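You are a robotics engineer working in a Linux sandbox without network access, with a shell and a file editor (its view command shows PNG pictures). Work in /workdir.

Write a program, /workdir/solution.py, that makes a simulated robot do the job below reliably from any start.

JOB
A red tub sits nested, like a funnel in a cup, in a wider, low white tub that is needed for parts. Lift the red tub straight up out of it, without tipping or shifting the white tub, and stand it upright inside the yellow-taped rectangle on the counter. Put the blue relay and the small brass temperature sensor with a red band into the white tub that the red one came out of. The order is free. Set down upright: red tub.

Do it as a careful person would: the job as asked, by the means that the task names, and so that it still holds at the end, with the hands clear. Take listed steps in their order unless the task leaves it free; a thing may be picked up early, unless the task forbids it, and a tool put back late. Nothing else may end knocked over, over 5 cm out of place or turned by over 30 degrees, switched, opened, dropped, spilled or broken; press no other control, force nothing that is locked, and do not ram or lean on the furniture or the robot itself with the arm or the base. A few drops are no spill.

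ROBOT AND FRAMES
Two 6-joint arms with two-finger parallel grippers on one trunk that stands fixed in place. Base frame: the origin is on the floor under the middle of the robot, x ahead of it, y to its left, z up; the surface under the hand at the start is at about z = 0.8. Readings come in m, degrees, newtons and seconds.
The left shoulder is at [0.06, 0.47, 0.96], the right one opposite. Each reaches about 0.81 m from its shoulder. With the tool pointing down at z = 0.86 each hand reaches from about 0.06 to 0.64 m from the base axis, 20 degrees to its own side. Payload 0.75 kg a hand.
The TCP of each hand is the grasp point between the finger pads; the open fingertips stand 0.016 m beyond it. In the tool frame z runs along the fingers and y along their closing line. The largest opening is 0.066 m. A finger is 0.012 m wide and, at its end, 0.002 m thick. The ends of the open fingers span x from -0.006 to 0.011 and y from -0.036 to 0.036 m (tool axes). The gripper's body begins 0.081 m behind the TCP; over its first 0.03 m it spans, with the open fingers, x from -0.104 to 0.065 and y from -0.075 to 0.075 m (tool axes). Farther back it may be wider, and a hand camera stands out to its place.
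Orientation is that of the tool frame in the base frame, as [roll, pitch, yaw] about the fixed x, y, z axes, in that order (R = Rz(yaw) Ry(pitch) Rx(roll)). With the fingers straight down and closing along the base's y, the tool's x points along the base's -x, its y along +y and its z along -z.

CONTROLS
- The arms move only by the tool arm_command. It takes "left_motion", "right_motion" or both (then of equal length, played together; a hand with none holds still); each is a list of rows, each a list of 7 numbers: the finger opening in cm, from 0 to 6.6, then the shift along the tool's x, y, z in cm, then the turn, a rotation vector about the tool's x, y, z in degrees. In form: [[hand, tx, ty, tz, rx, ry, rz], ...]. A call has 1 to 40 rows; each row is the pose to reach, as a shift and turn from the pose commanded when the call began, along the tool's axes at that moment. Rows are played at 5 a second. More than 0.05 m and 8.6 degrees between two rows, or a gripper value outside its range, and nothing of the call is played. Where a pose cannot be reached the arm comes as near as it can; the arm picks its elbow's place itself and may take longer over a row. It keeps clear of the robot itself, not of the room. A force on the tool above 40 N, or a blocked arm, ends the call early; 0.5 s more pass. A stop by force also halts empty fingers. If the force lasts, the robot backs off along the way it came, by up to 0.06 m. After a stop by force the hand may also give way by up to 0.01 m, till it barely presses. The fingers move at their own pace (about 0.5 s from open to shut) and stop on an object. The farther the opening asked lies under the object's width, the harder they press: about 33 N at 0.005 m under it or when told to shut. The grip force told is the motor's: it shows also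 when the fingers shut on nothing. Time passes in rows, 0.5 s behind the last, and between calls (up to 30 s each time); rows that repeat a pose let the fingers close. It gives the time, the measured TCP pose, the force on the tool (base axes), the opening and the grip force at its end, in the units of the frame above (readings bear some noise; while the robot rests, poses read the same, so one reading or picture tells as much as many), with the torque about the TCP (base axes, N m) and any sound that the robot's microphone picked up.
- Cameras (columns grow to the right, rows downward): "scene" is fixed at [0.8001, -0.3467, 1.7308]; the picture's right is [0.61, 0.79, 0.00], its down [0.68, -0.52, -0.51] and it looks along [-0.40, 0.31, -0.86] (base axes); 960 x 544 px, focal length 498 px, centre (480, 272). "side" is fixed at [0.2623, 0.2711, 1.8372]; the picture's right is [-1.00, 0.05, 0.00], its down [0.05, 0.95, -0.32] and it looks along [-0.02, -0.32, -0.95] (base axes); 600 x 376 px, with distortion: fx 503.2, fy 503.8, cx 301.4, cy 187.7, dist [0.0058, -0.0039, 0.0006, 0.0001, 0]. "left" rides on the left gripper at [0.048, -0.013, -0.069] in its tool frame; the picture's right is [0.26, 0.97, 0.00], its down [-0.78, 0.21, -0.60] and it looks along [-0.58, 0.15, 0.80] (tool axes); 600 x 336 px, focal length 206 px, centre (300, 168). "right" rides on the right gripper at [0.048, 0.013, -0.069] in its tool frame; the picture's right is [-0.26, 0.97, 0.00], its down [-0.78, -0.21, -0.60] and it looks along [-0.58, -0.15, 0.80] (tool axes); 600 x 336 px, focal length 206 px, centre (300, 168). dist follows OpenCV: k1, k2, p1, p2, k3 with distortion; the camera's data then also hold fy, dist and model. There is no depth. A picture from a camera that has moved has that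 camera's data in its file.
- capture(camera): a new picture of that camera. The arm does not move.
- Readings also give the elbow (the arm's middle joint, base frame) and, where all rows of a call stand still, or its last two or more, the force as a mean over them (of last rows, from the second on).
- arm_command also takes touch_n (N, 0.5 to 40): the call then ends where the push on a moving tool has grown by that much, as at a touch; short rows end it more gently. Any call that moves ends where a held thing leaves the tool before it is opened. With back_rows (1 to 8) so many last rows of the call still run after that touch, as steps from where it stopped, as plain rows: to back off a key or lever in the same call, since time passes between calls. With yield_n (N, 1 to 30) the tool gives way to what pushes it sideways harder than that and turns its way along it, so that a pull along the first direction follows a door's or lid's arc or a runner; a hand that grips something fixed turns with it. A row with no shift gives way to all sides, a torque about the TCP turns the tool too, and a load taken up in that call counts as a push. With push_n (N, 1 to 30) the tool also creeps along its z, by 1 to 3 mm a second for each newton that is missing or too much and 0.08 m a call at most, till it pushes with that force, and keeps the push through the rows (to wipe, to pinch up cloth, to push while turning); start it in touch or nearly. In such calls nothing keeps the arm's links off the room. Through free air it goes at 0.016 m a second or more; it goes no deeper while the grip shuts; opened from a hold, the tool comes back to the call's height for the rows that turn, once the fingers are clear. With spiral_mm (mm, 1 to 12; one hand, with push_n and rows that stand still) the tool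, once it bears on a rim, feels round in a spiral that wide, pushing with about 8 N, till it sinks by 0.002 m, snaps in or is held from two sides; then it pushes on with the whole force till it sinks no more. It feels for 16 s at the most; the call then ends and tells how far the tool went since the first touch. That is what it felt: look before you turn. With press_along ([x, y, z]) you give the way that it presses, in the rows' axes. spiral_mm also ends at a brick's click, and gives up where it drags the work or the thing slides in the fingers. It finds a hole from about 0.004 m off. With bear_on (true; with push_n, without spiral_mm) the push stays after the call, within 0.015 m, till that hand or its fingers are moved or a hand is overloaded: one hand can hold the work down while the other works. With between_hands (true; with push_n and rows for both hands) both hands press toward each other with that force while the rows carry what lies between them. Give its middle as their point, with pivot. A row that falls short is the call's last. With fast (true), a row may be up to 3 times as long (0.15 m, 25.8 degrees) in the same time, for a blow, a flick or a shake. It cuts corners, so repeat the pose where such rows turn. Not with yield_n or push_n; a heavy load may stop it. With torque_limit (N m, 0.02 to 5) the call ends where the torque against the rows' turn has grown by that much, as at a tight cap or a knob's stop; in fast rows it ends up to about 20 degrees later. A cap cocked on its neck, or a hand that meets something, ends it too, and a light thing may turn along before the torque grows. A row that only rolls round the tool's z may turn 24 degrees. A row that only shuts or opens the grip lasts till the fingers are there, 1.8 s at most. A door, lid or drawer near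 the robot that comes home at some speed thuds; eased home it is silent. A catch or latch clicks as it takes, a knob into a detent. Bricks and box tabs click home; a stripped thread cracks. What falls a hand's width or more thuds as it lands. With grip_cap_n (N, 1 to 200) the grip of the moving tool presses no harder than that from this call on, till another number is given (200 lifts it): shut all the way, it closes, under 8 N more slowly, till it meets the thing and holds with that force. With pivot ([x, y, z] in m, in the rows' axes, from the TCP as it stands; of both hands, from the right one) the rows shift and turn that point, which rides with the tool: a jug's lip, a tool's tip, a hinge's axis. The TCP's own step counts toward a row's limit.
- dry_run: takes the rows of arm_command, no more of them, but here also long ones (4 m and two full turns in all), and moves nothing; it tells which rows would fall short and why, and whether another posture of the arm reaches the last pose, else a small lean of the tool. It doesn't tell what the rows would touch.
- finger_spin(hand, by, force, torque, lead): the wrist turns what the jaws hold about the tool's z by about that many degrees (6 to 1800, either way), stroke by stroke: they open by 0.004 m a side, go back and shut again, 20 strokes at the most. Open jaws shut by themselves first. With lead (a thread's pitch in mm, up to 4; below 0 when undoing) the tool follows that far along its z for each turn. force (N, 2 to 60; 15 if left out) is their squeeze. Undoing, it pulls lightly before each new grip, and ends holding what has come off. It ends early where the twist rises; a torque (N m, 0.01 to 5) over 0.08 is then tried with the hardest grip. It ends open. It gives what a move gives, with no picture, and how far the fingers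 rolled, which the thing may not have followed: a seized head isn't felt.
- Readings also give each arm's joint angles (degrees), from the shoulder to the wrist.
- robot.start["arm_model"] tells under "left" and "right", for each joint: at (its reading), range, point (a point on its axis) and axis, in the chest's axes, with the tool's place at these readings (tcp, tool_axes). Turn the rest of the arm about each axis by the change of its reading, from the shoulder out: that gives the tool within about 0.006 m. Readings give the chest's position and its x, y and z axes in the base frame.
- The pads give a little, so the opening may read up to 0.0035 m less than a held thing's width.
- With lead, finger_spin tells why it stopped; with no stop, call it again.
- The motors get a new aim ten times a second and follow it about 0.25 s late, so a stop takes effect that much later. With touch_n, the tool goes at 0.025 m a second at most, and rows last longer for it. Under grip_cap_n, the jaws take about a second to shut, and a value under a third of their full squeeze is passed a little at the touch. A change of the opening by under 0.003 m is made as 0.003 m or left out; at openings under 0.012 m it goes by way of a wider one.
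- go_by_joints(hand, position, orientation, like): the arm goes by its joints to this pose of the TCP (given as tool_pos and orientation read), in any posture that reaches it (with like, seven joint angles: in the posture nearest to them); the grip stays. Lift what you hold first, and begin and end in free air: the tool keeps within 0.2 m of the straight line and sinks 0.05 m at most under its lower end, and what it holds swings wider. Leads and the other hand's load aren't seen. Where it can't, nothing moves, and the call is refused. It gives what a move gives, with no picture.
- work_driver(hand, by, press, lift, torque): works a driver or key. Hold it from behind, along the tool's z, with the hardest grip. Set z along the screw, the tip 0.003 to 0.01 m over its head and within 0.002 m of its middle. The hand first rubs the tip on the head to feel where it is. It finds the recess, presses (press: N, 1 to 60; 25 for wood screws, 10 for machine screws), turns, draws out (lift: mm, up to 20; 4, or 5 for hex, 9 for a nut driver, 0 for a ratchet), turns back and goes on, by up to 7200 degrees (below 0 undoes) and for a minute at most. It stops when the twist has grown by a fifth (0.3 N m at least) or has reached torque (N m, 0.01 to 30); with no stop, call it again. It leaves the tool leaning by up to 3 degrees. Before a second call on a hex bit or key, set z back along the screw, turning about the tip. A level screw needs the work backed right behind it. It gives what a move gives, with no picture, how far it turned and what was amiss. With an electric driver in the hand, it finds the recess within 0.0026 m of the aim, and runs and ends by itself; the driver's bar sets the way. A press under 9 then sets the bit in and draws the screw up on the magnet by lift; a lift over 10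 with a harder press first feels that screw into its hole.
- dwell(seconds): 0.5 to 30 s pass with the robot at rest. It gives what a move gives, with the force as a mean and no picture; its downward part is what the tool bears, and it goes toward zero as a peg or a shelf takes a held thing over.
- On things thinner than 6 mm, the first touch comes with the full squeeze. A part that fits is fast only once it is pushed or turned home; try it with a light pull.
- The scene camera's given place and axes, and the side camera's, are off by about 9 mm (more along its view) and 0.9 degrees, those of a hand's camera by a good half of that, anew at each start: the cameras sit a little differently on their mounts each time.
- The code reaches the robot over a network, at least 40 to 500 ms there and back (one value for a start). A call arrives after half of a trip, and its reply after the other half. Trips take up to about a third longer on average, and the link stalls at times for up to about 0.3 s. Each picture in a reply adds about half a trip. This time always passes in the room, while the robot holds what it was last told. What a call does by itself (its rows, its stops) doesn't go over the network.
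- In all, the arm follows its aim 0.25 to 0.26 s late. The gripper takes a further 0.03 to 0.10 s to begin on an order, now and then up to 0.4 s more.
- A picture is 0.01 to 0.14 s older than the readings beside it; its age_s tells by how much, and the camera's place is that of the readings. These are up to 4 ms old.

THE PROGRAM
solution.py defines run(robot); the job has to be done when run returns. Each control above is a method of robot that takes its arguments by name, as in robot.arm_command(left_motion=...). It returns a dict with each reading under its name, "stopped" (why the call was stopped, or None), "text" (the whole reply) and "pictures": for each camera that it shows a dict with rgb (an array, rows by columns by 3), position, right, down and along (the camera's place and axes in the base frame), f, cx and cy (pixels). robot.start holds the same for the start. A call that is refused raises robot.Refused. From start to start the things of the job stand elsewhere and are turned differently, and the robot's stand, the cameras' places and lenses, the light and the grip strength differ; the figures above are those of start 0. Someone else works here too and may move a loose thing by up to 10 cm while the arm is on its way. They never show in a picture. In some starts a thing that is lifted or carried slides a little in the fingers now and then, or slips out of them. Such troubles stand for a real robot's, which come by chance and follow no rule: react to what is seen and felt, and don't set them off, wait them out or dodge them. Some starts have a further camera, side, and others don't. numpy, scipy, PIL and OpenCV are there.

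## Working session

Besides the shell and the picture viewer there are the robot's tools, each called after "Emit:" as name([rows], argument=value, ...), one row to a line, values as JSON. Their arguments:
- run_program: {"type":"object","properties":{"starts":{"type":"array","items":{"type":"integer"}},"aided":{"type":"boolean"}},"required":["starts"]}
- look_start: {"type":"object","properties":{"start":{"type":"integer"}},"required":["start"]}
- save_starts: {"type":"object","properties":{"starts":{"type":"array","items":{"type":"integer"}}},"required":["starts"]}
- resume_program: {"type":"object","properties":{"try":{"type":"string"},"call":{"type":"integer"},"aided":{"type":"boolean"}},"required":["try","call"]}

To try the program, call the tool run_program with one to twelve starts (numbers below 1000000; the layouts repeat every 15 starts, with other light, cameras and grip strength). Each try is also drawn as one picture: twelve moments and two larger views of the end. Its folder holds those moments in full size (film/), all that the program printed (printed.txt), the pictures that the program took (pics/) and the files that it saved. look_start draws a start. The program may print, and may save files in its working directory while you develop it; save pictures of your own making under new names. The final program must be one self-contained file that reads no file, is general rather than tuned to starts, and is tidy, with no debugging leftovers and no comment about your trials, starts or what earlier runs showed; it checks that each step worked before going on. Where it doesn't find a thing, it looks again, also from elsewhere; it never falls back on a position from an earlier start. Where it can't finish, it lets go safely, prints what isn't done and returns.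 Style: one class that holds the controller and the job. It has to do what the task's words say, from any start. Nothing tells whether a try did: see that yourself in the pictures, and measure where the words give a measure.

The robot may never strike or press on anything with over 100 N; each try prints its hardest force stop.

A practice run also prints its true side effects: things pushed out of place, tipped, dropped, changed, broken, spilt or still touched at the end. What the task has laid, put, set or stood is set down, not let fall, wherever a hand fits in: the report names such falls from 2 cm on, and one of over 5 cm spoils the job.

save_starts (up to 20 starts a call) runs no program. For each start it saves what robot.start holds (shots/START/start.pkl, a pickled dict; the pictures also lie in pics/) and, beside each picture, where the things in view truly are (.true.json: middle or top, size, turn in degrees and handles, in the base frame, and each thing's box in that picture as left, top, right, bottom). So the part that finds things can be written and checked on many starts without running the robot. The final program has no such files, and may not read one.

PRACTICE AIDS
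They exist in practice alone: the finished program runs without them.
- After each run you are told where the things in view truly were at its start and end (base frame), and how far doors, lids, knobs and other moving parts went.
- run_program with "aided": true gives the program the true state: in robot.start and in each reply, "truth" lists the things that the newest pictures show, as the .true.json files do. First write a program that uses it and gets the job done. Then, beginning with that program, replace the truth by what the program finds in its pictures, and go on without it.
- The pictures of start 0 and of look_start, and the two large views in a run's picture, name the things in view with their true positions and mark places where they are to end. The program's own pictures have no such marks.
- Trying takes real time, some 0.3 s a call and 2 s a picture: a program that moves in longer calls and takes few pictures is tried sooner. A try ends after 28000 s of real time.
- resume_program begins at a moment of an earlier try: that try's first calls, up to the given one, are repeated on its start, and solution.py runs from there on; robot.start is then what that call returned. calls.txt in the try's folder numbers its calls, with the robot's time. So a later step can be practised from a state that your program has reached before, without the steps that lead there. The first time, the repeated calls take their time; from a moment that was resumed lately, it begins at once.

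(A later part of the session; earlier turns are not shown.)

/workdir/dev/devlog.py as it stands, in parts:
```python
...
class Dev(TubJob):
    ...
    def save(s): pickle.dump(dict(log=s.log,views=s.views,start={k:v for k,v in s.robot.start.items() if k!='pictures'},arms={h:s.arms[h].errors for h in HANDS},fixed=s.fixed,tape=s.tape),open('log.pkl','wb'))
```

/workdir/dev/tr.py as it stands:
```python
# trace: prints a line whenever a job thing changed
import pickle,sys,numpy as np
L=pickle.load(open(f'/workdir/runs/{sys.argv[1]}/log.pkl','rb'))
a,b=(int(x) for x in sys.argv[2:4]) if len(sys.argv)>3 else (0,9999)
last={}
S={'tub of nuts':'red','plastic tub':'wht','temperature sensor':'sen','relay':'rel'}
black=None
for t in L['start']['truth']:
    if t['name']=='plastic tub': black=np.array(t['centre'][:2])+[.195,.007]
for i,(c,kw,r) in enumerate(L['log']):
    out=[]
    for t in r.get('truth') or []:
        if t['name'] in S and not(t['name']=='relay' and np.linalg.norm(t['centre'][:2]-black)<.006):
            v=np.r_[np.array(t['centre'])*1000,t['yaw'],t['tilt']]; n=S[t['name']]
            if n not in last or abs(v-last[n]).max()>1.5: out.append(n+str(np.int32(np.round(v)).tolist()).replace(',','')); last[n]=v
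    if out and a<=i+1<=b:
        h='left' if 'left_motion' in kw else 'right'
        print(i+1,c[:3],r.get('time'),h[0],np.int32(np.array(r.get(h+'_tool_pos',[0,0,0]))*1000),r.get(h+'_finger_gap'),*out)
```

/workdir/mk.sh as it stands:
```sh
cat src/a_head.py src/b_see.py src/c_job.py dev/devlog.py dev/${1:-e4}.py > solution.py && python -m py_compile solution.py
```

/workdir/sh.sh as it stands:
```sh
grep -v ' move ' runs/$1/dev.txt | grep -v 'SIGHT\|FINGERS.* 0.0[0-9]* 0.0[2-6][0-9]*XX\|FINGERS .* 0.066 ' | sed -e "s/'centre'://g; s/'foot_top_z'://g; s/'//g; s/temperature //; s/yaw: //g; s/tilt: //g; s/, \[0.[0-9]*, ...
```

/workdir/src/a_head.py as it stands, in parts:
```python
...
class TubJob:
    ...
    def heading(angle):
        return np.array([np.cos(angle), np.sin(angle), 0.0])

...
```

Emit:
run_program(starts=[24,29,1,32,33,34], aided=true)

```text
start 24: the program ran to its end; ended at 471 s after 189 calls; force stops 0; side effects: none; picture: runs/019_start24/film.png
truly, at the start (base frame, m): tub of nuts middle [0.45, -0.1, 0.846], turned -90.0 degrees; packing area top [0.595, -0.26, 0.8], turned -90.0 degrees; relay middle [0.342, 0.099, 0.813], turned 7.0 degrees; plastic tub middle [0.45, -0.1, 0.833], turned -90.0 degrees; temperature sensor middle [0.501, 0.032, 0.809], turned -175.0 degrees; relay middle [0.645, -0.093, 0.813], turned -70.0 degrees; control module M 52 middle [0.585, 0.05, 0.813], turned -84.0 degrees; goods-in pad middle [0.595, -0.47, 0.804], turned 180.0 degrees; cable lug middle [0.572, 0.229, 0.815], turned 172.0 degrees; cable lug middle [0.568, 0.239, 0.807], turned 96.0 degrees; cable lug middle [0.56, 0.254, 0.811], turned -95.0 degrees; cable lug middle [0.561, 0.26, 0.808], turned -27.0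 degrees; cable lug middle [0.579, 0.236, 0.807], turned 95.0 degrees; weighing tub middle [0.74, -0.2, 0.843], turned -90.0 degrees; cable lug middle [0.566, 0.252, 0.804], turned -139.0 degrees; cable lug middle [0.589, 0.229, 0.811], turned 127.0 degrees
truly, at the end (base frame, m): tub of nuts middle [0.596, -0.26, 0.843], turned -109.0 degrees; packing area top [0.595, -0.26, 0.8], turned -90.0 degrees; relay middle [0.447, -0.097, 0.817], turned 132.0 degrees; plastic tub middle [0.451, -0.1, 0.834], turned -90.0 degrees; temperature sensor middle [0.472, -0.114, 0.813], turned 140.0 degrees; right catch middle [0.274, 0.614, 0.83], turned to 110.0 degrees (shut 0.0, open 110.0); open organiser middle [0.36, 0.688, 0.821], turned -90.0 degrees; organiser lid middle [0.502, 0.687, 0.884], turned to 147.0 degrees (shut 0.0, open 140.0); left catch middle [0.577, 0.541, 0.844], turned to 0.0 degrees (shut 0.0, open 110.0); right catch middle [0.598, 0.392, 0.844], turned to 0.0 degrees (shut 0.0, open 110.0); left catch middle [0.275, 0.764, 0.83], turned to 110.0 degrees (shut 0.0, open 110.0); goods-in pad middle [0.595, -0.47, 0.804], turned 180.0 degrees; cable lug middle [0.575, 0.283, 0.812], turned 69.0 degrees; cable lug middle [0.561, 0.26, 0.808], turned -27.0 degrees; cable lug middle [0.56, 0.254, 0.811], turned -95.0 degrees; organiser lid middle [0.662, 0.477, 0.845], turned to -0.0 degrees (shut 0.0, open 140.0)
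truly, parts that move: right catch turns from 0 (shut) to 110 (open) degrees: 110 at the start, 110 to 110 on the way, 110 at the end; organiser lid turns from 0 (shut) to 140 (open) degrees: 147 at the start, 147 to 147 on the way, 147 at the end; left catch turns from 0 (shut) to 110 (open) degrees: 0 at the start, 0 to 0 on the way, 0 at the end; right catch turns from 0 (shut) to 110 (open) degrees: 0 at the start, 0 to 0 on the way, 0 at the end; left catch turns from 0 (shut) to 110 (open) degrees: 110 at the start, 110 to 110 on the way, 110 at the end; organiser lid turns from 0 (shut) to 140 (open) degrees: -0 at the start, -0 to -0 on the way, -0 at the end; mailer tab turns from 0 (shut) to 150 (open) degrees: 0 at the start, 0 to 0 on the way, 0 at the end; mailer tuck flap turns from -17 (shut) to 90 (open) degrees: 0.5 at the start, 0.5 to 0.5 on the way, 0.5 at the end
Done.

start 29: the program ran to its end; ended at 332 s after 144 calls; force stops 0; side effects: none; picture: runs/019_start29/film.png
truly, at the start (base frame, m): tub of nuts middle [0.5, -0.15, 0.846], turned -90.0 degrees; packing area top [0.645, -0.31, 0.8], turned -90.0 degrees; relay middle [0.42, -0.094, 0.813], turned -87.0 degrees; plastic tub middle [0.5, -0.15, 0.833], turned -90.0 degrees; temperature sensor middle [0.539, 0.026, 0.809], turned -51.0 degrees; relay middle [0.695, -0.143, 0.813], turned -70.0 degrees; control module M 52 middle [0.635, 0.0, 0.813], turned -84.0 degrees; cable lug middle [0.611, 0.21, 0.808], turned -27.0 degrees; cable lug middle [0.61, 0.204, 0.811], turned -95.0 degrees; cable lug middle [0.618, 0.189, 0.807], turned 96.0 degrees; cable lug middle [0.622, 0.179, 0.815], turned 172.0 degrees; cable lug middle [0.629, 0.186,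 0.807], turned 95.0 degrees; cable lug middle [0.625, 0.233, 0.812], turned 69.0 degrees; goods-in pad middle [0.645, -0.52, 0.804], turned 180.0 degrees; cable lug middle [0.639, 0.179, 0.811], turned 127.0 degrees
truly, at the end (base frame, m): tub of nuts middle [0.625, -0.313, 0.843], turned -110.0 degrees; packing area top [0.645, -0.31, 0.8], turned -90.0 degrees; relay middle [0.506, -0.145, 0.817], turned -51.0 degrees; plastic tub middle [0.508, -0.154, 0.834], turned -89.0 degrees; temperature sensor middle [0.52, -0.173, 0.813], turned -53.0 degrees; right catch middle [0.324, 0.564, 0.83], turned to 110.0 degrees (shut 0.0, open 110.0); open organiser middle [0.41, 0.638, 0.821], turned -90.0 degrees; organiser lid middle [0.552, 0.637, 0.884], turned to 147.0 degrees (shut 0.0, open 140.0); left catch middle [0.627, 0.491, 0.844], turned to 0.0 degrees (shut 0.0, open 110.0); goods-in pad middle [0.645, -0.52, 0.804], turned 180.0 degrees; right catch middle [0.648, 0.342, 0.844], turned to 0.0 degrees (shut 0.0, open 110.0)
truly, parts that move: right catch turns from 0 (shut) to 110 (open) degrees: 110 at the start, 110 to 110 on the way, 110 at the end; organiser lid turns from 0 (shut) to 140 (open) degrees: 147 at the start, 147 to 147 on the way, 147 at the end; left catch turns from 0 (shut) to 110 (open) degrees: 0 at the start, 0 to 0 on the way, 0 at the end; right catch turns from 0 (shut) to 110 (open) degrees: 0 at the start, 0 to 0 on the way, 0 at the end; mailer tuck flap turns from -17 (shut) to 90 (open) degrees: 0.5 at the start, 0.5 to 0.5 on the way, 0.5 at the end; mailer tab turns from 0 (shut) to 150 (open) degrees: 0 at the start, 0 to 0 on the way, 0 at the end; mailer left dust flap turns from -11 (shut) to 85 (open) degrees: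 0.6 at the start, 0.6 to 0.6 on the way, 0.6 at the end; test button slides from 0 (shut) to 3 (open) mm: -0 at the start, -0 to -0 on the way, -0 at the end
Setback: the temperature sensor is out of sight.
Done.

start 1: the program ran to its end; ended at 432 s after 189 calls; force stops 0; side effects: none; picture: runs/019_start1/film.png
truly, at the start (base frame, m): tub of nuts middle [0.5, -0.1, 0.846], turned -90.0 degrees; packing area top [0.645, -0.26, 0.8], turned -90.0 degrees; relay middle [0.386, -0.099, 0.813], turned 41.0 degrees; plastic tub middle [0.5, -0.1, 0.833], turned -90.0 degrees; temperature sensor middle [0.47, 0.1, 0.809], turned -138.0 degrees; control module M 52 middle [0.635, 0.05, 0.813], turned -84.0 degrees; cable lug middle [0.618, 0.239, 0.807], turned 96.0 degrees; cable lug middle [0.622, 0.228, 0.815], turned 172.0 degrees
truly, at the end (base frame, m): tub of nuts middle [0.623, -0.318, 0.843], turned -117.0 degrees; packing area top [0.645, -0.26, 0.8], turned -90.0 degrees; relay middle [0.504, -0.09, 0.817], turned -49.0 degrees; plastic tub middle [0.498, -0.103, 0.834], turned -90.0 degrees; temperature sensor middle [0.518, -0.121, 0.813], turned 133.0 degrees; right catch middle [0.325, 0.614, 0.83], turned to 110.0 degrees (shut 0.0, open 110.0); open organiser middle [0.41, 0.688, 0.821], turned -90.0 degrees; organiser lid middle [0.552, 0.687, 0.884], turned to 147.0 degrees (shut 0.0, open 140.0); left catch middle [0.326, 0.764, 0.83], turned to 110.0 degrees (shut 0.0, open 110.0); left catch middle [0.627, 0.541, 0.844], turned to 0.0 degrees (shut 0.0, open 110.0); right catch middle [0.648, 0.392, 0.844], turned to 0.0 degrees (shut 0.0, open 110.0); goods-in pad middle [0.645, -0.47, 0.804],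 turned 180.0 degrees; cable lug middle [0.612, 0.26, 0.808], turned -27.0 degrees; cable lug middle [0.625, 0.283, 0.812], turned 69.0 degrees; cable lug middle [0.61, 0.254, 0.811], turned -95.0 degrees
truly, parts that move: right catch turns from 0 (shut) to 110 (open) degrees: 110 at the start, 110 to 110 on the way, 110 at the end; organiser lid turns from 0 (shut) to 140 (open) degrees: 147 at the start, 147 to 147 on the way, 147 at the end; left catch turns from 0 (shut) to 110 (open) degrees: 0 at the start, 0 to 110 on the way, 110 at the end; right catch turns from 0 (shut) to 110 (open) degrees: 0 at the start, 0 to 0 on the way, 0 at the end; organiser lid turns from 0 (shut) to 140 (open) degrees: -0 at the start, -0 to -0 on the way, -0 at the end; left catch turns from 0 (shut) to 110 (open) degrees: 110 at the start, 110 to 110 on the way, 110 at the end; left catch turns from 0 (shut) to 110 (open) degrees: 0 at the start, 0 to 0 on the way, 0 at the end; organiser lid turns from 0 (shut) to 140 (open) degrees: 147 at the start, 147 to 147 on the way, 147 at the end
Done.

start 32: the program ran to its end; ended at 525 s after 222 calls; force stops 0; side effects: none; picture: runs/019_start32/film.png
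truly, at the start (base frame, m): tub of nuts middle [0.45, -0.1, 0.846], turned -90.0 degrees; packing area top [0.595, -0.26, 0.8], turned -90.0 degrees; relay middle [0.429, 0.139, 0.813], turned 99.0 degrees; plastic tub middle [0.45, -0.1, 0.833], turned -90.0 degrees; temperature sensor middle [0.306, 0.024, 0.809], turned 107.0 degrees; relay middle [0.645, -0.093, 0.813], turned -70.0 degrees; control module M 52 middle [0.585, 0.05, 0.813], turned -84.0 degrees; cable lug middle [0.572, 0.228, 0.815], turned 172.0 degrees; cable lug middle [0.568, 0.239, 0.807], turned 96.0 degrees; cable lug middle [0.56, 0.254, 0.811], turned -95.0 degrees; cable lug middle [0.562, 0.26, 0.808], turned -27.0 degrees
truly, at the end (base frame, m): tub of nuts middle [0.595, -0.259, 0.843], turned -112.0 degrees; packing area top [0.595, -0.26, 0.8], turned -90.0 degrees; relay middle [0.439, -0.09, 0.817], turned 133.0 degrees; plastic tub middle [0.448, -0.101, 0.834], turned -90.0 degrees; temperature sensor middle [0.458, -0.114, 0.813], turned 137.0 degrees; right catch middle [0.275, 0.614, 0.83], turned to 110.0 degrees (shut 0.0, open 110.0); open organiser middle [0.36, 0.688, 0.821], turned -90.0 degrees; organiser lid middle [0.502, 0.687, 0.884], turned to 147.0 degrees (shut 0.0, open 140.0); left catch middle [0.577, 0.541, 0.844], turned to 0.0 degrees (shut 0.0, open 110.0); right catch middle [0.598, 0.392, 0.844], turned to 0.0 degrees (shut 0.0, open 110.0); goods-in pad middle [0.595, -0.47, 0.804], turned 180.0 degrees; cable lug middle [0.575, 0.283, 0.812], turned 69.0 degrees; cable lug middle [0.562, 0.26, 0.808], turned -27.0 degrees; organiser lid middle [0.662, 0.477, 0.845], turned to -0.0 degrees (shut 0.0, open 140.0); cable lug middle [0.56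, 0.254, 0.811], turned -95.0 degrees; cable lug middle [0.586, 0.267, 0.807], turned -44.0 degrees
truly, parts that move: right catch turns from 0 (shut) to 110 (open) degrees: 110 at the start, 110 to 110 on the way, 110 at the end; organiser lid turns from 0 (shut) to 140 (open) degrees: 147 at the start, 147 to 147 on the way, 147 at the end; left catch turns from 0 (shut) to 110 (open) degrees: 0 at the start, 0 to 0 on the way, 0 at the end; right catch turns from 0 (shut) to 110 (open) degrees: 0 at the start, 0 to 0 on the way, 0 at the end; left catch turns from 0 (shut) to 110 (open) degrees: 110 at the start, 110 to 110 on the way, 110 at the end; organiser lid turns from 0 (shut) to 140 (open) degrees: -0 at the start, -0 to -0 on the way, -0 at the end; left catch turns from 0 (shut) to 110 (open) degrees: 0 at the start, 0 to 0 on the way, 0 at the end; mailer tab turns from 0 (shut) to 150 (open) degrees: 0 at the start, 0 to 0 on the way, 0 at the end
Setback: the temperature sensor slipped out of the right hand.
Done.

start 33: the program ran to its end; ended at 497 s after 228 calls; force stops 0; side effects: none; picture: runs/019_start33/film.png
truly, at the start (base frame, m): tub of nuts middle [0.5, -0.1, 0.846], turned -90.0 degrees; packing area top [0.645, -0.26, 0.8], turned -90.0 degrees; relay middle [0.398, 0.109, 0.813], turned -96.0 degrees; plastic tub middle [0.5, -0.1, 0.833], turned -90.0 degrees; temperature sensor middle [0.551, 0.033, 0.809], turned 136.0 degrees; control module M 52 middle [0.635, 0.05, 0.813], turned -84.0 degrees; cable lug middle [0.618, 0.239, 0.807], turned 96.0 degrees; cable lug middle [0.622, 0.229, 0.815], turned 172.0 degrees; cable lug middle [0.611, 0.26, 0.808], turned -27.0 degrees; cable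 lug middle [0.61, 0.254, 0.811], turned -95.0 degrees
truly, at the end (base frame, m): tub of nuts middle [0.623, -0.259, 0.843], turned -108.0 degrees; packing area top [0.645, -0.26, 0.8], turned -90.0 degrees; relay middle [0.497, -0.082, 0.822], turned -51.0 degrees; plastic tub middle [0.5, -0.1, 0.834], turned -90.0 degrees; temperature sensor middle [0.511, -0.107, 0.813], turned 103.0 degrees; right catch middle [0.324, 0.614, 0.83], turned to 110.0 degrees (shut 0.0, open 110.0); open organiser middle [0.41, 0.688, 0.821], turned -90.0 degrees; organiser lid middle [0.552, 0.687, 0.884], turned to 147.0 degrees (shut 0.0, open 140.0); left catch middle [0.627, 0.541, 0.844], turned to 0.0 degrees (shut 0.0, open 110.0); right catch middle [0.648, 0.392, 0.844], turned to 0.0 degrees (shut 0.0, open 110.0); goods-in pad middle [0.645, -0.47, 0.804], turned 180.0 degrees; cable lug middle [0.611, 0.26, 0.808], turned -27.0 degrees; cable lug middle [0.625, 0.283, 0.812], turned 69.0 degrees; cable lug middle [0.61, 0.254, 0.811], turned -95.0 degrees; organiser lid middle [0.712, 0.477, 0.845], turned to -0.0 degrees (shut 0.0, open 140.0); cable lug middle [0.636, 0.267, 0.807], turned -44.0 degrees
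truly, parts that move: right catch turns from 0 (shut) to 110 (open) degrees: 110 at the start, 110 to 110 on the way, 110 at the end; organiser lid turns from 0 (shut) to 140 (open) degrees: 147 at the start, 147 to 147 on the way, 147 at the end; left catch turns from 0 (shut) to 110 (open) degrees: 0 at the start, 0 to 0 on the way, 0 at the end; right catch turns from 0 (shut) to 110 (open) degrees: 0 at the start, 0 to 0 on the way, 0 at the end; organiser lid turns from 0 (shut) to 140 (open) degrees: -0 at the start, -0 to -0 on the way, -0 at the end; organiser lid turns from 0 (shut) to 140 (open) degrees: 147 at the start, 147 to 147 on the way, 147 at the end; mailer tab turns from 0 (shut) to 150 (open) degrees: 0 at the start, 0 to 0 on the way, 0 at the end; mailer tuck flap turns from -17 (shut) to 90 (open) degrees: 0.5 at the start, 0.5 to 0.5 on the way, 0.5 at the end
Done.

start 34: the program ran to its end; ended at 372 s after 180 calls; force stops 0; side effects: none; picture: runs/019_start34/film.png
truly, at the start (base frame, m): tub of nuts middle [0.4, -0.1, 0.846], turned -90.0 degrees; packing area top [0.545, -0.26, 0.8], turned -90.0 degrees; relay middle [0.364, 0.0, 0.813], turned 31.0 degrees; plastic tub middle [0.4, -0.1, 0.833], turned -90.0 degrees; temperature sensor middle [0.462, 0.014, 0.809], turned -24.0 degrees; relay middle [0.595, -0.093, 0.813], turned -70.0 degrees; control module M 52 middle [0.535, 0.05, 0.813], turned -84.0 degrees; goods-in pad middle [0.545, -0.47, 0.804], turned 180.0 degrees; weighing tub middle [0.69, -0.2, 0.843], turned -90.0 degrees; cable lug middle [0.522, 0.229, 0.815], turned 172.0 degrees; cable lug middle [0.518, 0.239, 0.807], turned 96.0 degrees; cable lug middle [0.51, 0.254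, 0.811], turned -95.0 degrees; cable lug middle [0.511, 0.26, 0.808], turned -27.0 degrees; cable lug middle [0.529, 0.236, 0.807], turned 95.0 degrees; cable lug middle [0.539, 0.229, 0.811], turned 127.0 degrees; mailer tuck flap middle [0.675, -0.449, 0.838], turned to 0.5 degrees (shut -17.0, open 90.0)
truly, at the end (base frame, m): tub of nuts middle [0.546, -0.261, 0.843], turned -114.0 degrees; packing area top [0.545, -0.26, 0.8], turned -90.0 degrees; relay middle [0.398, -0.091, 0.817], turned -47.0 degrees; plastic tub middle [0.401, -0.1, 0.834], turned -90.0 degrees; temperature sensor middle [0.42, -0.109, 0.813], turned -43.0 degrees; goods-in pad middle [0.545, -0.47, 0.804], turned 180.0 degrees; cable lug middle [0.518, 0.239, 0.807], turned 96.0 degrees; cable lug middle [0.522, 0.229, 0.815], turned 172.0 degrees; cable lug middle [0.529, 0.236, 0.807], turned 95.0 degrees; parcel scale tare button middle [0.499, -0.74, 0.819], slid to -0.0 (shut 0.0, open 0.002); mailer tab middle [0.672, -0.47, 0.85], turned to 0.0 degrees (shut 0.0, open 150.0); cable lug middle [0.539, 0.229, 0.811], turned 127.0 degrees; mailer tuck flap middle [0.675, -0.449, 0.838], turned to 0.5 degrees (shut -17.0, open 90.0); parcel scale middle [0.585, -0.685, 0.809], turned -90.0 degrees
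truly, parts that move: mailer tuck flap turns from -17 (shut) to 90 (open) degrees: 0.5 at the start, 0.5 to 0.5 on the way, 0.5 at the end; organiser lid turns from 0 (shut) to 140 (open) degrees: 147 at the start, 147 to 147 on the way, 147 at the end; organiser lid turns from 0 (shut) to 140 (open) degrees: -0 at the start, -0 to -0 on the way, -0 at the end; mailer tab turns from 0 (shut) to 150 (open) degrees: 0 at the start, 0 to 0 on the way, 0 at the end; mailer lid turns from 0 (shut) to 125 (open) degrees: -0 at the start, -0 to -0 on the way, -0 at the end; mailer left dust flap turns from -11 (shut) to 85 (open) degrees: 0.6 at the start, 0.6 to 0.6 on the way, 0.6 at the end; test button slides from 0 (shut) to 3 (open) mm: -0 at the start, -0 to -0 on the way, -0 at the end; tester power switch turns from 0 (shut) to 44 (open) degrees: 0 at the start, 0 to 0 on the way, 0 at the end
Done.
```

```bash
cd /workdir && python dev/an.py 019; sed -n 56,130p runs/019_start29/dev.txt | cut -c1-250 | sed "s/'foot_top_z': \[[^]]*\]//g; s/'centre': //g"
```

```text
019_start1 white 4mm tilt 0 yaw 1 | red/r@31 slide 1 tilt 3 fall 0 z843 | sen/l@81 slide 0 tilt 7 fall 1 z809 | sen/r@112 slide 0 tilt 15 fall 16 z813 | rel/r@149 slide 1 tilt 9 fall 7 z817
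019_start24 white 4mm tilt 0 yaw 0 | red/r@30 slide 2 tilt 3 fall 0 z843 | sen/l@80 slide 0 tilt 1 fall 1 z809 | sen/r@112 slide 0 tilt 13 fall 14 z813 | rel/r@153 slide 3 tilt 21 fall 3 z817
019_start29 white 9mm tilt 0 yaw 1 | red/r@32 slide 13 tilt 5 fall 0 z843 | JUMP:sen@60:92 | sen/r@72 slide 1 tilt 13 fall 17 z813 | rel/r@109 slide 2 tilt 9 fall 5 z817
019_start32 white 2mm tilt 0 yaw 0 | red/r@30 slide 2 tilt 3 fall 0 z843 | sen/r@66 SLIP@67 from [306  23 809] to [299  44 809 103  60] | sen/r@86 slide 1 tilt 7 fall 10 z813 | rel/l@145 slide 5 tilt 4 fall 0 z813 | rel/r@179 slide 2 tilt 15 fall 10 z817
019_start33 white 1mm tilt 0 yaw 0 | red/r@32 slide 2 tilt 1 fall 0 z843 | sen/l@85 slide 0 tilt 3 fall 0 z809 | sen/r@113 slide 3 tilt 15 fall 10 z816 | rel/l@152 slide 1 tilt 3 fall 0 z813 | rel/r@185 slide 0 tilt 15 fall 10 z822
019_start34 white 1mm tilt 0 yaw 0 | red/r@30 slide 1 tilt 3 fall 0 z843 | sen/l@77 slide 0 tilt 1 fall 3 z809 | sen/r@107 slide 0 tilt 13 fall 14 z813 | rel/r@145 slide 1 tilt 8 fall 8 z817
[56 132s] SIGHT right temperature sensor False [] None {[0.539, 0.026, 0.809], 'yaw': -51.0, 'tilt': 0, }
[56 132s] SIGHT right blue relay True [0.97] [ 0.403  -0.0924  0.8     4.7377] {[0.42, -0.094, 0.813], 'yaw': -87.0, 'tilt': 0, }
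[57 139s]   move right [0.5116 0.0083 0.96  ] len 177 miss [ 1.3 -1.6  0.3] [-0.5 -0.2 -0.1] gap 0.066 F [-18.5, -18.9, -3.9] True
[58 139s] SIGHT right temperature sensor True [0.84] [0.5236 0.0258 0.8    5.3677] {[0.539, 0.026, 0.809], 'yaw': -51.0, 'tilt': 0, }
[58 139s] SIGHT right blue relay False [] None {[0.42, -0.094, 0.813], 'yaw': -87.0, 'tilt': 0, }
[59 143s]   move right [0.506  0.0122 0.96  ] len 9 miss [-1.  -2.5 -7.5] [-0.9  0.3 -0. ] gap 0.0371 F [-4.5, -5.5, -0.9] True
[60 146s]   move right [0.506  0.0122 0.8489] len 104 miss [-0.7  1.8  3.7] [ 0.5 -0.2  0.1] gap 0.0371 F [3.2, 4.1, 5.1] True
[61 146s] SIGHT right temperature sensor False [] None {[0.462, -0.024, 0.809], 'yaw': -51.0, 'tilt': 0, }
[61 146s] FAIL the temperature sensor is out of sight
[62 151s]   move right [0.5053 0.014  0.96  ] len 107 miss [-0.9 -1.2  1.6] [-0.2  0.   0.1] gap 0.0371 F [-6.2, -6.3, -7.9] True
[63 154s]   move right [ 0.4794 -0.1663  0.96  ] len 181 miss [-0.7  2.1 -1.3] [ 0.1 -0.1 -0.1] gap 0.066 F [20.7, 14.7, 1.8] True
[64 154s] SIGHT right white tub True [] [ 0.4956 -0.1546  0.8     0.    ] {[0.508, -0.154, 0.834], 'yaw': -89.0, 'tilt': 0, }
[64 154s] SIGHT right temperature sensor True [0.91] [ 0.4479 -0.024   0.8     5.387 ] {[0.462, -0.024, 0.809], 'yaw': -51.0, 'tilt': 0, }
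[64 154s] SIGHT right blue relay True [0.97] [ 0.4029 -0.0925  0.8     4.7487] {[0.42, -0.094, 0.813], 'yaw': -87.0, 'tilt': 0, }
[65 160s]   move right [ 0.4348 -0.0391  0.96  ] len 133 miss [ 0.9  0.1 -1.2] [ 0.1 -0.3  0.2] gap 0.066 F [-9.6, -11.9, -1.6] True
[66 160s] SIGHT right temperature sensor True [0.93] [ 0.4477 -0.0254  0.8     5.3727] {[0.462, -0.024, 0.809], 'yaw': -51.0, 'tilt': 0, }
[66 160s] SIGHT right blue relay False [0.4] None {[0.42, -0.094, 0.813], 'yaw': -87.0, 'tilt': 0, }
[67 166s]   move right [ 0.4445 -0.0278  0.96  ] len 14 miss [ 1.3  0.7 -1.2] [ 0.1 -0.2  0.3] gap 0.0371 F [-2.2, -2.2, 2.9] True
[68 170s]   move right [ 0.4445 -0.0278  0.8539] len 105 miss [-0.8  0.8  1.4] [-0.2 -0.3 -0. ] gap 0.0371 F [2.8, 3.5, 5.9] True
[69 170s] SIGHT right temperature sensor True [0.88] [ 0.4487 -0.0251  0.8     5.3733] {[0.462, -0.024, 0.809], 'yaw': -51.0, 'tilt': 0, }
[70 175s]   move right [ 0.4464 -0.0269  0.846 ] len 10 miss [ 0.4 -1.2  0.6] [-0.2 -0.1  0. ] gap 0.0371 F [-17.3, -16.8, 1.1] True
[70 175s] GRASP temperature sensor right [ 0.4494 -0.0246  0.8192] [38.  8. -0.] 0.037000000000000005 0.14
[71 177s]   move right [ 0.4494 -0.0246  0.8192] len 28 miss [ 0.2 -0.3  0.9] [-0.2 -0.   0.2] gap 0.0371 F [-17.0, -17.6, 2.8] True
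[72 179s] FINGERS right 0.0 0.0196
[73 182s]   move right [ 0.4456 -0.0276  0.8539] len 34 miss [-1.5 -1.6 -6.9] [-0.7  0.6 -0. ] gap 0.0196 F [2.0, 1.5, -7.3] True
[74 187s]   move right [ 0.444  -0.0291  0.925 ] len 78 miss [-1.5  0.2 -3.3] [-0.2  0.2  0.3] gap 0.0196 F [-0.3, -0.3, -8.7] True
[75 191s]   move right [ 0.5013 -0.165   0.925 ] len 148 miss [-0.1  1.6  0.2] [0.3 0.2 0.1] gap 0.0196 F [22.5, 16.3, -0.6] True
[76 191s] SIGHT right white tub True [] [ 0.4956 -0.1541  0.8     0.    ] {[0.508, -0.154, 0.834], 'yaw': -89.0, 'tilt': 0, }
[77 193s]   move right [ 0.5014 -0.1645  0.915 ] len 10 miss [-0.2  0.9 -1.4] [0.3 0.2 0.1] gap 0.0196 F [4.3, 2.9, 5.3] True
[78 194s]   move right [ 0.5014 -0.1645  0.915 ] len 2 miss [-1.9 -1.9 -1.6] [-0.3  0.4 -0.3] gap 0.0196 F [22.8, 17.2, 0.4] True
[79 196s]   move right [ 0.5014 -0.1645  0.915 ] len 3 miss [ 0.7 -0.5  1.1] [ 0.  -0.3 -0.1] gap 0.0196 F [-20.0, -15.1, -4.8] True
[79 196s] SETDOWN right [ 0.5014 -0.1645  0.8362] [ 36.  -0. -12.]
[80 199s]   move right [ 0.5014 -0.1645  0.8562] len 60 miss [-0.1 -0.7 -2.8] [-0.2  0.   0.4] gap 0.0196 F [-1.3, 0.0, 4.3] True
[81 200s]   move right [ 0.5014 -0.1645  0.8522] len 1 miss [-1.5  0.9 -2.5] [ 0.2  0.5 -0.1] gap 0.0196 F [3.3, 3.3, 3.8] True
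[82 202s]   move right [ 0.5014 -0.1645  0.8522] len 3 miss [-0.   0.5 -0.8] [ 0.1 -0.1  0. ] gap 0.0196 F [19.9, 15.6, -3.5] True
[83 203s]   move right [ 0.5014 -0.1645  0.8482] len 3 miss [-0.2  0.1  0.3] [ 0.2 -0.2 -0. ] gap 0.0196 F [2.8, 3.6, 3.9] True
[84 205s]   move right [ 0.5014 -0.1645  0.8442] len 4 miss [2.  2.  1.9] [ 0.3 -0.3  0. ] gap 0.0196 F [-18.1, -12.3, 0.4] True
[85 206s]   move right [ 0.5014 -0.1645  0.8402] len 7 miss [-0.3  0.1 -0.8] [ 0.2 -0.1 -0.2] gap 0.0196 F [-11.1, -8.0, 0.2] True
[86 208s]   move right [ 0.5014 -0.1645  0.8362] len 3 miss [1.8 1.8 3. ] [ 0.3 -0.3 -0.1] gap 0.0196 F [-18.3, -12.5, 0.2] True
[87 208s] LETGO {[0.516, -0.165, 0.83], 'yaw': -54.0, 'tilt': 14, } {[0.508, -0.154, 0.834], 'yaw': -89.0, 'tilt': 0, }
[88 210s] FINGERS right 0.0241 0.0245
[89 210s] OPENED [{[0.521, -0.173, 0.813], 'yaw': -53.0, 'tilt': 60, }, {[0.42, -0.094, 0.813], 'yaw': -87.0, 'tilt': 0, }, {[0.508, -0.155, 0.834], 'yaw': -90.0, 'ti
[90 213s]   move right [ 0.5032 -0.1627  0.8572] len 18 miss [ 1.9  0.5 -0.3] [ 0.2 -0.3  0.1] gap 0.0245 F [1.9, 0.2, -8.7] True
[91 214s]   move right [ 0.5032 -0.1627  0.8572] len 2 miss [-0.7 -0.7 -1. ] [-0.   0.1  0.1] gap 0.0245 F [19.0, 13.2, -2.4] True
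[92 216s] FINGERS right 0.0116 0.0116
[93 216s] OPENED [{[0.521, -0.173, 0.813], 'yaw': -53.0, 'tilt': 60, }, {[0.42, -0.094, 0.813], 'yaw': -87.0, 'tilt': 0, }, {[0.508, -0.155, 0.834], 'yaw': -90.0, 'ti
[94 219s]   move right [ 0.5032 -0.1627  0.8842] len 28 miss [-0.1  0.2 -1.2] [-0.2  0.4 -0.1] gap 0.0116 F [-0.9, -1.0, -9.1] True
[95 222s]   move right [ 0.5031 -0.1625  0.96  ] len 77 miss [-1.4  0.9  0.6] [ 0.  -0.1 -0. ] gap 0.0116 F [-22.7, -17.2, -6.9] True
[96 225s]   move right [ 0.4794 -0.1658  0.96  ] len 23 miss [ 0.5 -0.5  1.8] [ 0.1 -0.3  0.2] gap 0.066 F [22.3, 15.4, 4.3] True
[97 225s] SIGHT right white tub True [] [ 0.4956 -0.1554  0.8     0.    ] {[0.508, -0.155, 0.834], 'yaw': -90.0, 'tilt': 0, }
[97 225s] SIGHT right temperature sensor True [0.9] [ 0.5076 -0.1759  0.8     5.3577] {[0.521, -0.173, 0.813], 'yaw': -53.0, 'tilt': 60, }
[97 225s] SIGHT right blue relay True [0.96] [ 0.4033 -0.0924  0.8     4.745 ] {[0.42, -0.094, 0.813], 'yaw': -87.0, 'tilt': 0, }
[98 227s]   move right [ 0.4909 -0.1869  0.96  ] len 23 miss [0.9 0.7 2.2] [ 0.3 -0.2 -0.3] gap 0.066 F [21.7, 13.2, 2.9] True
[99 227s] SIGHT right temperature sensor True [0.89 0.02] [ 0.5056 -0.1756  0.804   5.3605] {[0.521, -0.173, 0.813], 'yaw': -53.0, 'tilt': 60, }
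[99 227s] SIGHT right blue relay True [0.96] [ 0.4028 -0.0924  0.8     4.7751] {[0.42, -0.094, 0.813], 'yaw': -87.0, 'tilt': 0, }
[100 230s]   move right [ 0.4794 -0.1671  0.96  ] len 23 miss [ 0.5 -1.  -0.7] [-0.  0.  0.] gap 0.066 F [-19.1, -12.3, -5.9] True
[101 230s] SIGHT right white tub True [] [ 0.4953 -0.1555  0.8     0.    ] {[0.508, -0.155, 0.834], 'yaw': -90.0, 'tilt': 0, }
[101 230s] SIGHT right temperature sensor True [0.88 0.01] [ 0.5057 -0.1761  0.804   5.3569] {[0.521, -0.173, 0.813], 'yaw': -53.0, 'tilt': 60, }
[101 230s] SIGHT right blue relay True [0.97] [ 0.403  -0.0928  0.8     4.7503] {[0.42, -0.094, 0.813], 'yaw': -87.0, 'tilt': 0, }
[102 238s]   move right [ 0.3896 -0.1076  0.96  ] len 109 miss [-0.8  0.2  0.1] [-0.2 -0.4  0.1] gap 0.066 F [15.8, 15.9, 1.9] True
[103 238s] SIGHT right blue relay True [0.95] [ 0.403  -0.0928  0.8     4.729 ] {[0.42, -0.094, 0.813], 'yaw': -87.0, 'tilt': 0, }
[103 238s] SIGHT right temperature sensor True [0.89 0.03] [ 0.5069 -0.1762  0.804   5.3512] {[0.521, -0.173, 0.813], 'yaw': -53.0, 'tilt': 60, }
[104 248s]   move right [ 0.4053 -0.0928  0.96  ] len 22 miss [0.6 0.7 0.7] [-0.  -0.3 -0. ] gap 0.044 F [-4.0, -4.4, 1.1] True
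[105 251s]   move right [ 0.4053 -0.0928  0.866 ] len 95 miss [ 1.9 -0.9  1.3] [ 0.2 -0.2 -0.3] gap 0.044 F [2.7, 2.2, 5.6] True
[106 251s] SIGHT right blue relay True [0.93] [ 0.4032 -0.094   0.8     4.7802] {[0.42, -0.094, 0.813], 'yaw': -87.0, 'tilt': 0, }
[107 258s]   move right [ 0.4055 -0.0938  0.858 ] len 9 miss [ 0.2 -0.5 -0.5] [-0.   0.  -0.2] gap 0.044 F [0.0, 0.2, 4.3] True
[107 258s] GRASP blue relay right [ 0.4055 -0.0938  0.831 ] [ 4. -0.  0.] 0.044 0.17
[108 260s]   move right [ 0.4055 -0.0938  0.831 ] len 27 miss [-0.4  0.6  1.2] [ 0.1  0.  -0. ] gap 0.044 F [3.1, 2.7, 4.9] True
[109 262s] FINGERS right 0.0 0.0269
[110 264s]   move right [ 0.4055 -0.0938  0.866 ] len 34 miss [-0.7 -0.5 -2.2] [-0.3 -0.   0. ] gap 0.0269 F [-1.1, 0.1, -8.9] True
[111 272s]   move right [ 0.4048 -0.0943  0.925 ] len 61 miss [-0.3  0.3 -1. ] [ 0.1  0.3 -0.1] gap 0.0269 F [-2.5, -0.7, -8.2] True
[112 276s]   move right [ 0.493  -0.1486  0.925 ] len 104 miss [ 0.1  1.8 -0.5] [0.1 0.2 0.1] gap 0.0269 F [-20.9, -11.2, -3.5] True
[113 276s] SIGHT right white tub True [] [ 0.4948 -0.1553  0.8     0.    ] {[0.508, -0.155, 0.834], 'yaw': -90.0, 'tilt': 0, }
[114 279s]   move right [ 0.4924 -0.1484  0.915 ] len 10 miss [0.8 0.5 0.7] [ 0.2 -0.   0.1] gap 0.0269 F [22.3, 13.5, 2.0] True
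[114 279s] SETDOWN right [ 0.4924 -0.1484  0.8395] [36.  4.  8.]
```

```bash
cd /workdir && sed -n 22,46p runs/019_start29/dev.txt | cut -c1-250 | sed "s/'foot_top_z': \[[^]]*\]//g; s/'centre': //g"; python dev/tr.py 019_start29 26 46; echo; python dev/tr.py 017_start30 30 46; echo;  python dev/tr.py 019_start1 26 160 | grep wht; python dev/tr.py 019_start24 26 175 | grep wht
```

```text
[26 80s] GRASP red tub right [ 0.4689 -0.1785  0.8731] [-38.   4.  -0.] 0.024 0.75
[27 81s]   move right [ 0.4689 -0.1785  0.8891] len 10 miss [-0.9  1.8  2.8] [ 0.3 -0.3  0.1] gap 0.0245 F [3.6, 1.7, 5.7] True
[28 83s]   move right [ 0.4689 -0.1785  0.8891] len 3 miss [-0.6  0.6  0. ] [ 0.1 -0.   0.1] gap 0.0245 F [-14.9, -9.6, -1.8] True
[29 85s] FINGERS right 0.009 0.0088
[30 85s] OPENED [{[0.539, 0.026, 0.809], 'yaw': -51.0, 'tilt': 0, }, {[0.42, -0.094, 0.813], 'yaw': -87.0, 'tilt': 0, }, {[0.5, -0.15, 0.833], 'yaw': -90.0, 'tilt': 0, 
[31 88s]   move right [ 0.4689 -0.1785  0.8731] len 16 miss [0.9 0.  0.3] [ 0.1 -0.3  0. ] gap 0.0088 F [2.1, 2.6, 5.1] True
[32 89s] FINGERS right 0.0 0.0029
[33 91s]   move right [ 0.4689 -0.1785  0.8981] len 25 miss [-1.  -1.7 -7. ] [-0.8  0.5  0.1] gap 0.0027 F [0.4, -1.0, -11.1] True
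[34 91s] SAG 0.002 [ 0.468  -0.1801  0.8911] {[0.498, -0.152, 0.862], 'yaw': -90.0, 'tilt': 3, }
[35 94s]   move right [ 0.4689 -0.1785  0.9231] len 32 miss [-0.   1.3 -0.1] [-0.1 -0.1  0.2] gap 0.0029 F [1.9, 1.0, -7.3] True
[36 94s] SAG 0.008 [ 0.4689 -0.1772  0.9231] {[0.502, -0.15, 0.883], 'yaw': -90.0, 'tilt': 5, }
[37 97s]   move right [ 0.4689 -0.1785  0.9481] len 25 miss [-0.1 -0.9 -3.7] [-0.2  0.3 -0. ] gap 0.0026 F [-1.1, 0.9, -10.3] True
[38 97s] SAG 0.007 [ 0.4688 -0.1794  0.9445] {[0.501, -0.152, 0.904], 'yaw': -90.0, 'tilt': 5, }
[39 100s]   move right [ 0.4689 -0.1785  0.9681] len 24 miss [ 0.3  0.3 -3. ] [-0.2  0.3 -0. ] gap 0.0026 F [-0.4, -0.8, -10.5] True
[40 100s] SAG 0.007 [ 0.4692 -0.1782  0.9652] {[0.502, -0.15, 0.925], 'yaw': -90.0, 'tilt': 5, }
[41 104s]   move right [ 0.581  -0.3303  0.9681] len 189 miss [-0.5  1.4 -4.1] [0.2 0.9 0.5] gap 0.0026 F [-29.3, -6.9, -9.8] True
[42 104s] SAG 0.007 [ 0.5805 -0.3289  0.9641] {[0.621, -0.309, 0.926], 'yaw': -110.0, 'tilt': 4, }
[42 104s] SETDOWN right [ 0.581  -0.3303  0.8673] [-59.   4.   0.]
[43 108s]   move right [ 0.581  -0.3303  0.8873] len 77 miss [-0.4  0.1 -1.9] [ 0.   0.4 -0.1] gap 0.0026 F [6.0, 0.5, 2.4] True
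[44 109s]   move right [ 0.581  -0.3303  0.8833] len 2 miss [-1.   0.3  0.6] [ 0.1  0.5 -0.1] gap 0.0026 F [9.8, 2.5, -3.9] True
[45 111s]   move right [ 0.581  -0.3303  0.8793] len 5 miss [1.3 0.4 2.5] [ 0.3 -0.5  0.3] gap 0.0026 F [5.5, 1.9, 10.4] True
[46 112s]   move right [ 0.581  -0.3303  0.8753] len 7 miss [ 2.8 -2.5  4.4] [ 0.4 -0.8  0. ] gap 0.0026 F [13.6, 2.1, 12.4] True
[47 114s]   move right [ 0.581  -0.3303  0.8713] len 9 miss [ 3.5 -3.8  7.5] [ 0.1 -1.  -0.2] gap 0.0026 F [15.2, 1.4, 15.2] True
[48 114s] LETGO {[0.625, -0.313, 0.843], 'yaw': -110.0, 'tilt': 0, } {[0.508, -0.154, 0.834], 'yaw': -89.0, 'tilt': 0, }
[49 116s] FINGERS right 0.0189 0.0185
33 arm 91.3 r [ 478 -178  891] 0.0027 red[498 -152 862 -90 3]
35 arm 94.3 r [ 479 -175  923] 0.0029 red[502 -150 883 -90 5] wht[508 -154 834 -89 0]
37 arm 97.1 r [ 479 -177  944] 0.0026 red[501 -152 904 -90 5]
39 arm 99.7 r [ 479 -176  965] 0.0026 red[502 -150 925 -90 5]
41 arm 103.8 r [ 593 -327  964] 0.0026 red[621 -309 926 -110 4]
43 arm 107.6 r [ 593 -329  885] 0.0026 red[622 -311 847 -111 4]
45 arm 110.7 r [ 595 -329  882] 0.0026 red[624 -310 845 -110 4]
46 arm 112.3 r [ 596 -332  880] 0.0026 red[625 -312 843 -110 1]

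34 arm 86.1 r [ 425 -121  895] 0.0042 red[399 -100 855 -90 3] wht[398 -100 834 -89 0]
36 arm 88.6 r [ 428 -122  918] 0.0036 red[400 -101 879 -90 3]
38 arm 91.1 r [ 428 -123  945] 0.0036 red[401 -102 905 -90 3]
40 arm 93.7 r [ 427 -121  970] 0.0036 red[400 -100 931 -90 3]
42 arm 98.1 r [ 561 -288  969] 0.0036 red[545 -258 929 -114 2]
44 arm 101.9 r [ 560 -289  886] 0.0036 red[544 -259 846 -114 2]
45 arm 103.2 r [ 561 -289  883] 0.0036 red[545 -259 843 -114 2]

32 arm 85.7 r [ 502 -140  880] 0.003 red[496 -103 853 -92 3] wht[498 -101 834 -89 0]
125 arm 301.5 r [ 509 -113  837] 0.0238 wht[498 -103 834 -90 0] sen[518 -121 813 133 60]
30 arm 91.9 r [ 449 -133  877] 0.0042 red[450 -100 846 -88 0] wht[451 -96 833 -90 0]
31 arm 94.1 r [ 448 -133  894] 0.0039 red[448 -102 861 -88 3] wht[450 -100 834 -90 0]
```

```bash
cd /workdir && cat > dev/e11.py <<'E'
class Dev2(Dev):
    done=set()
    def plan_grasp(s,name,place,earlier=None):
        s.cur=(name,place); return super().plan_grasp(name,place,earlier)
    def plan_pinch(s,*a):
        s.cur=None; return super().plan_pinch(*a)
    def bias(s,hand,point,axes,earlier):
        c=super().bias(hand,point,axes,earlier)
        if s.cur and s.cur[0] not in s.done and abs(axes[:,1]@s.heading(s.cur[1][3]))>.6: c+=30
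        return c
    def take(s,name):
        g=super().take(name); s.done.add(name); return g
def run(robot):
    j=Dev2(robot); j.fixed.pop('side',None)
    try: j.run()
    except Exception: print(traceback.format_exc())
    finally: j.save()
E
sh mk.sh e11
```

```text
(no output)
```

Emit:
run_program(starts=[36,37], aided=true)

```text
start 36: the program ran to its end; ended at 398 s after 192 calls; force stops 0; side effects: none; picture: runs/020_start36/film.png
truly, at the start (base frame, m): tub of nuts middle [0.4, -0.15, 0.846], turned -90.0 degrees; packing area top [0.545, -0.31, 0.8], turned -90.0 degrees; relay middle [0.223, -0.103, 0.813], turned 6.0 degrees; plastic tub middle [0.4, -0.15, 0.833], turned -90.0 degrees; temperature sensor middle [0.356, -0.004, 0.809], turned 32.0 degrees; control module M 52 middle [0.535, 0.0, 0.813], turned -84.0 degrees; cable lug middle [0.522, 0.179, 0.815], turned 172.0 degrees; goods-in pad middle [0.545, -0.52, 0.804], turned 180.0 degrees; cable lug middle [0.518, 0.189, 0.807], turned 96.0 degrees; cable lug middle [0.529, 0.186, 0.807], turned 95.0 degrees; cable lug middle [0.51, 0.204, 0.811], turned -95.0 degrees; cable lug middle [0.511, 0.21, 0.808], turned -27.0 degrees; cable lug middle [0.539, 0.179, 0.811], turned 127.0 degrees; cable lug middle [0.525, 0.233, 0.812], turned 69.0 degrees; cable lug middle [0.556, 0.179, 0.807], turned 174.0 degrees; cable lug middle [0.565, 0.193, 0.81], turned 58.0 degrees
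truly, at the end (base frame, m): tub of nuts middle [0.546, -0.31, 0.843], turned -114.0 degrees; packing area top [0.545, -0.31, 0.8], turned -90.0 degrees; relay middle [0.392, -0.141, 0.817], turned -46.0 degrees; plastic tub middle [0.4, -0.15, 0.834], turned -90.0 degrees; temperature sensor middle [0.418, -0.155, 0.813], turned 136.0 degrees; right catch middle [0.224, 0.564, 0.83], turned to 110.0 degrees (shut 0.0, open 110.0); organiser lid middle [0.452, 0.637, 0.884], turned to 147.0 degrees (shut 0.0, open 140.0); open organiser middle [0.31, 0.638, 0.821], turned -90.0 degrees; left catch middle [0.527, 0.491, 0.844], turned to 0.0 degrees (shut 0.0, open 110.0); right catch middle [0.548, 0.342, 0.844], turned to 0.0 degrees (shut 0.0, open 110.0); left catch middle [0.225, 0.714, 0.83], turned to 110.0 degrees (shut 0.0, open 110.0); goods-in pad middle [0.545, -0.52, 0.804], turned 180.0 degrees; organiser lid middle [0.612, 0.427, 0.845], turned to -0.0 degrees (shut 0.0, open 140.0); spare organiser middle [0.613, 0.427, 0.821], turned -82.0 degrees; cable lug middle [0.525, 0.233, 0.812], turned 69.0 degrees; cable lug middle [0.511, 0.21, 0.808], turned -27.0 degrees
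truly, parts that move: right catch turns from 0 (shut) to 110 (open) degrees: 110 at the start, 110 to 110 on the way, 110 at the end; organiser lid turns from 0 (shut) to 140 (open) degrees: 147 at the start, 147 to 147 on the way, 147 at the end; left catch turns from 0 (shut) to 110 (open) degrees: 0 at the start, 0 to 0 on the way, 0 at the end; right catch turns from 0 (shut) to 110 (open) degrees: 0 at the start, 0 to 0 on the way, 0 at the end; left catch turns from 0 (shut) to 110 (open) degrees: 110 at the start, 110 to 110 on the way, 110 at the end; organiser lid turns from 0 (shut) to 140 (open) degrees: -0 at the start, -0 to -0 on the way, -0 at the end; mailer tuck flap turns from -17 (shut) to 90 (open) degrees: 0.5 at the start, 0.5 to 0.5 on the way, 0.5 at the end; mailer tab turns from 0 (shut) to 150 (open) degrees: 0 at the start, 0 to 0 on the way, 0 at the end
Setback: the temperature sensor slipped out of the right hand.
Done.

start 37: the program ran to its end; ended at 478 s after 206 calls; force stops 0; side effects: none; picture: runs/020_start37/film.png
truly, at the start (base frame, m): tub of nuts middle [0.4, -0.1, 0.846], turned -90.0 degrees; packing area top [0.545, -0.26, 0.8], turned -90.0 degrees; relay middle [0.388, 0.053, 0.813], turned -129.0 degrees; plastic tub middle [0.4, -0.1, 0.833], turned -90.0 degrees; temperature sensor middle [0.398, 0.123, 0.809], turned 62.0 degrees; control module M 52 middle [0.535, 0.05, 0.813], turned -84.0 degrees; cable lug middle [0.522, 0.229, 0.815], turned 172.0 degrees; cable lug middle [0.518, 0.239, 0.807], turned 96.0 degrees; cable lug middle [0.51, 0.254, 0.811], turned -95.0 degrees; cable lug middle [0.511, 0.26, 0.808], turned -27.0 degrees; cable lug middle [0.529, 0.236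, 0.807], turned 95.0 degrees; cable lug middle [0.539, 0.229, 0.811], turned 127.0 degrees; cable lug middle [0.516, 0.252, 0.804], turned -139.0 degrees; cable lug middle [0.525, 0.283, 0.812], turned 69.0 degrees; cable lug middle [0.546, 0.233, 0.804], turned -63.0 degrees; cable lug middle [0.536, 0.267, 0.807], turned -44.0 degrees
truly, at the end (base frame, m): tub of nuts middle [0.546, -0.259, 0.843], turned -113.0 degrees; packing area top [0.545, -0.26, 0.8], turned -90.0 degrees; relay middle [0.392, -0.1, 0.817], turned 142.0 degrees; plastic tub middle [0.402, -0.103, 0.834], turned -90.0 degrees; temperature sensor middle [0.419, -0.118, 0.813], turned 131.0 degrees; right catch middle [0.224, 0.614, 0.83], turned to 110.0 degrees (shut 0.0, open 110.0); organiser lid middle [0.452, 0.687, 0.884], turned to 147.0 degrees (shut 0.0, open 140.0); left catch middle [0.527, 0.541, 0.844], turned to 0.0 degrees (shut 0.0, open 110.0); open organiser middle [0.31, 0.688, 0.821], turned -90.0 degrees; right catch middle [0.548, 0.392, 0.844], turned to 0.0 degrees (shut 0.0, open 110.0); goods-in pad middle [0.545, -0.47, 0.804], turned 180.0 degrees; organiser lid middle [0.612, 0.477, 0.845], turned to -0.0 degrees (shut 0.0, open 140.0); cable lug middle [0.525, 0.283, 0.812], turned 69.0 degrees; left catch middle [0.225, 0.764, 0.83], turned to 110.0 degrees (shut 0.0, open 110.0); cable lug middle [0.511, 0.26, 0.808], turned -27.0 degrees; cable lug middle [0.51, 0.254, 0.811], turned -95.0 degrees
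truly, parts that move: right catch turns from 0 (shut) to 110 (open) degrees: 110 at the start, 110 to 110 on the way, 110 at the end; left catch turns from 0 (shut) to 110 (open) degrees: 0 at the start, 0 to 0 on the way, 0 at the end; organiser lid turns from 0 (shut) to 140 (open) degrees: 147 at the start, 147 to 147 on the way, 147 at the end; right catch turns from 0 (shut) to 110 (open) degrees: 0 at the start, 0 to 0 on the way, 0 at the end; organiser lid turns from 0 (shut) to 140 (open) degrees: -0 at the start, -0 to -0 on the way, -0 at the end; left catch turns from 0 (shut) to 110 (open) degrees: 110 at the start, 110 to 110 on the way, 110 at the end; left catch turns from 0 (shut) to 110 (open) degrees: 0 at the start, 0 to 0 on the way, 0 at the end; mailer tab turns from 0 (shut) to 150 (open) degrees: 0 at the start, 0 to 0 on the way, 0 at the end
Done.
```

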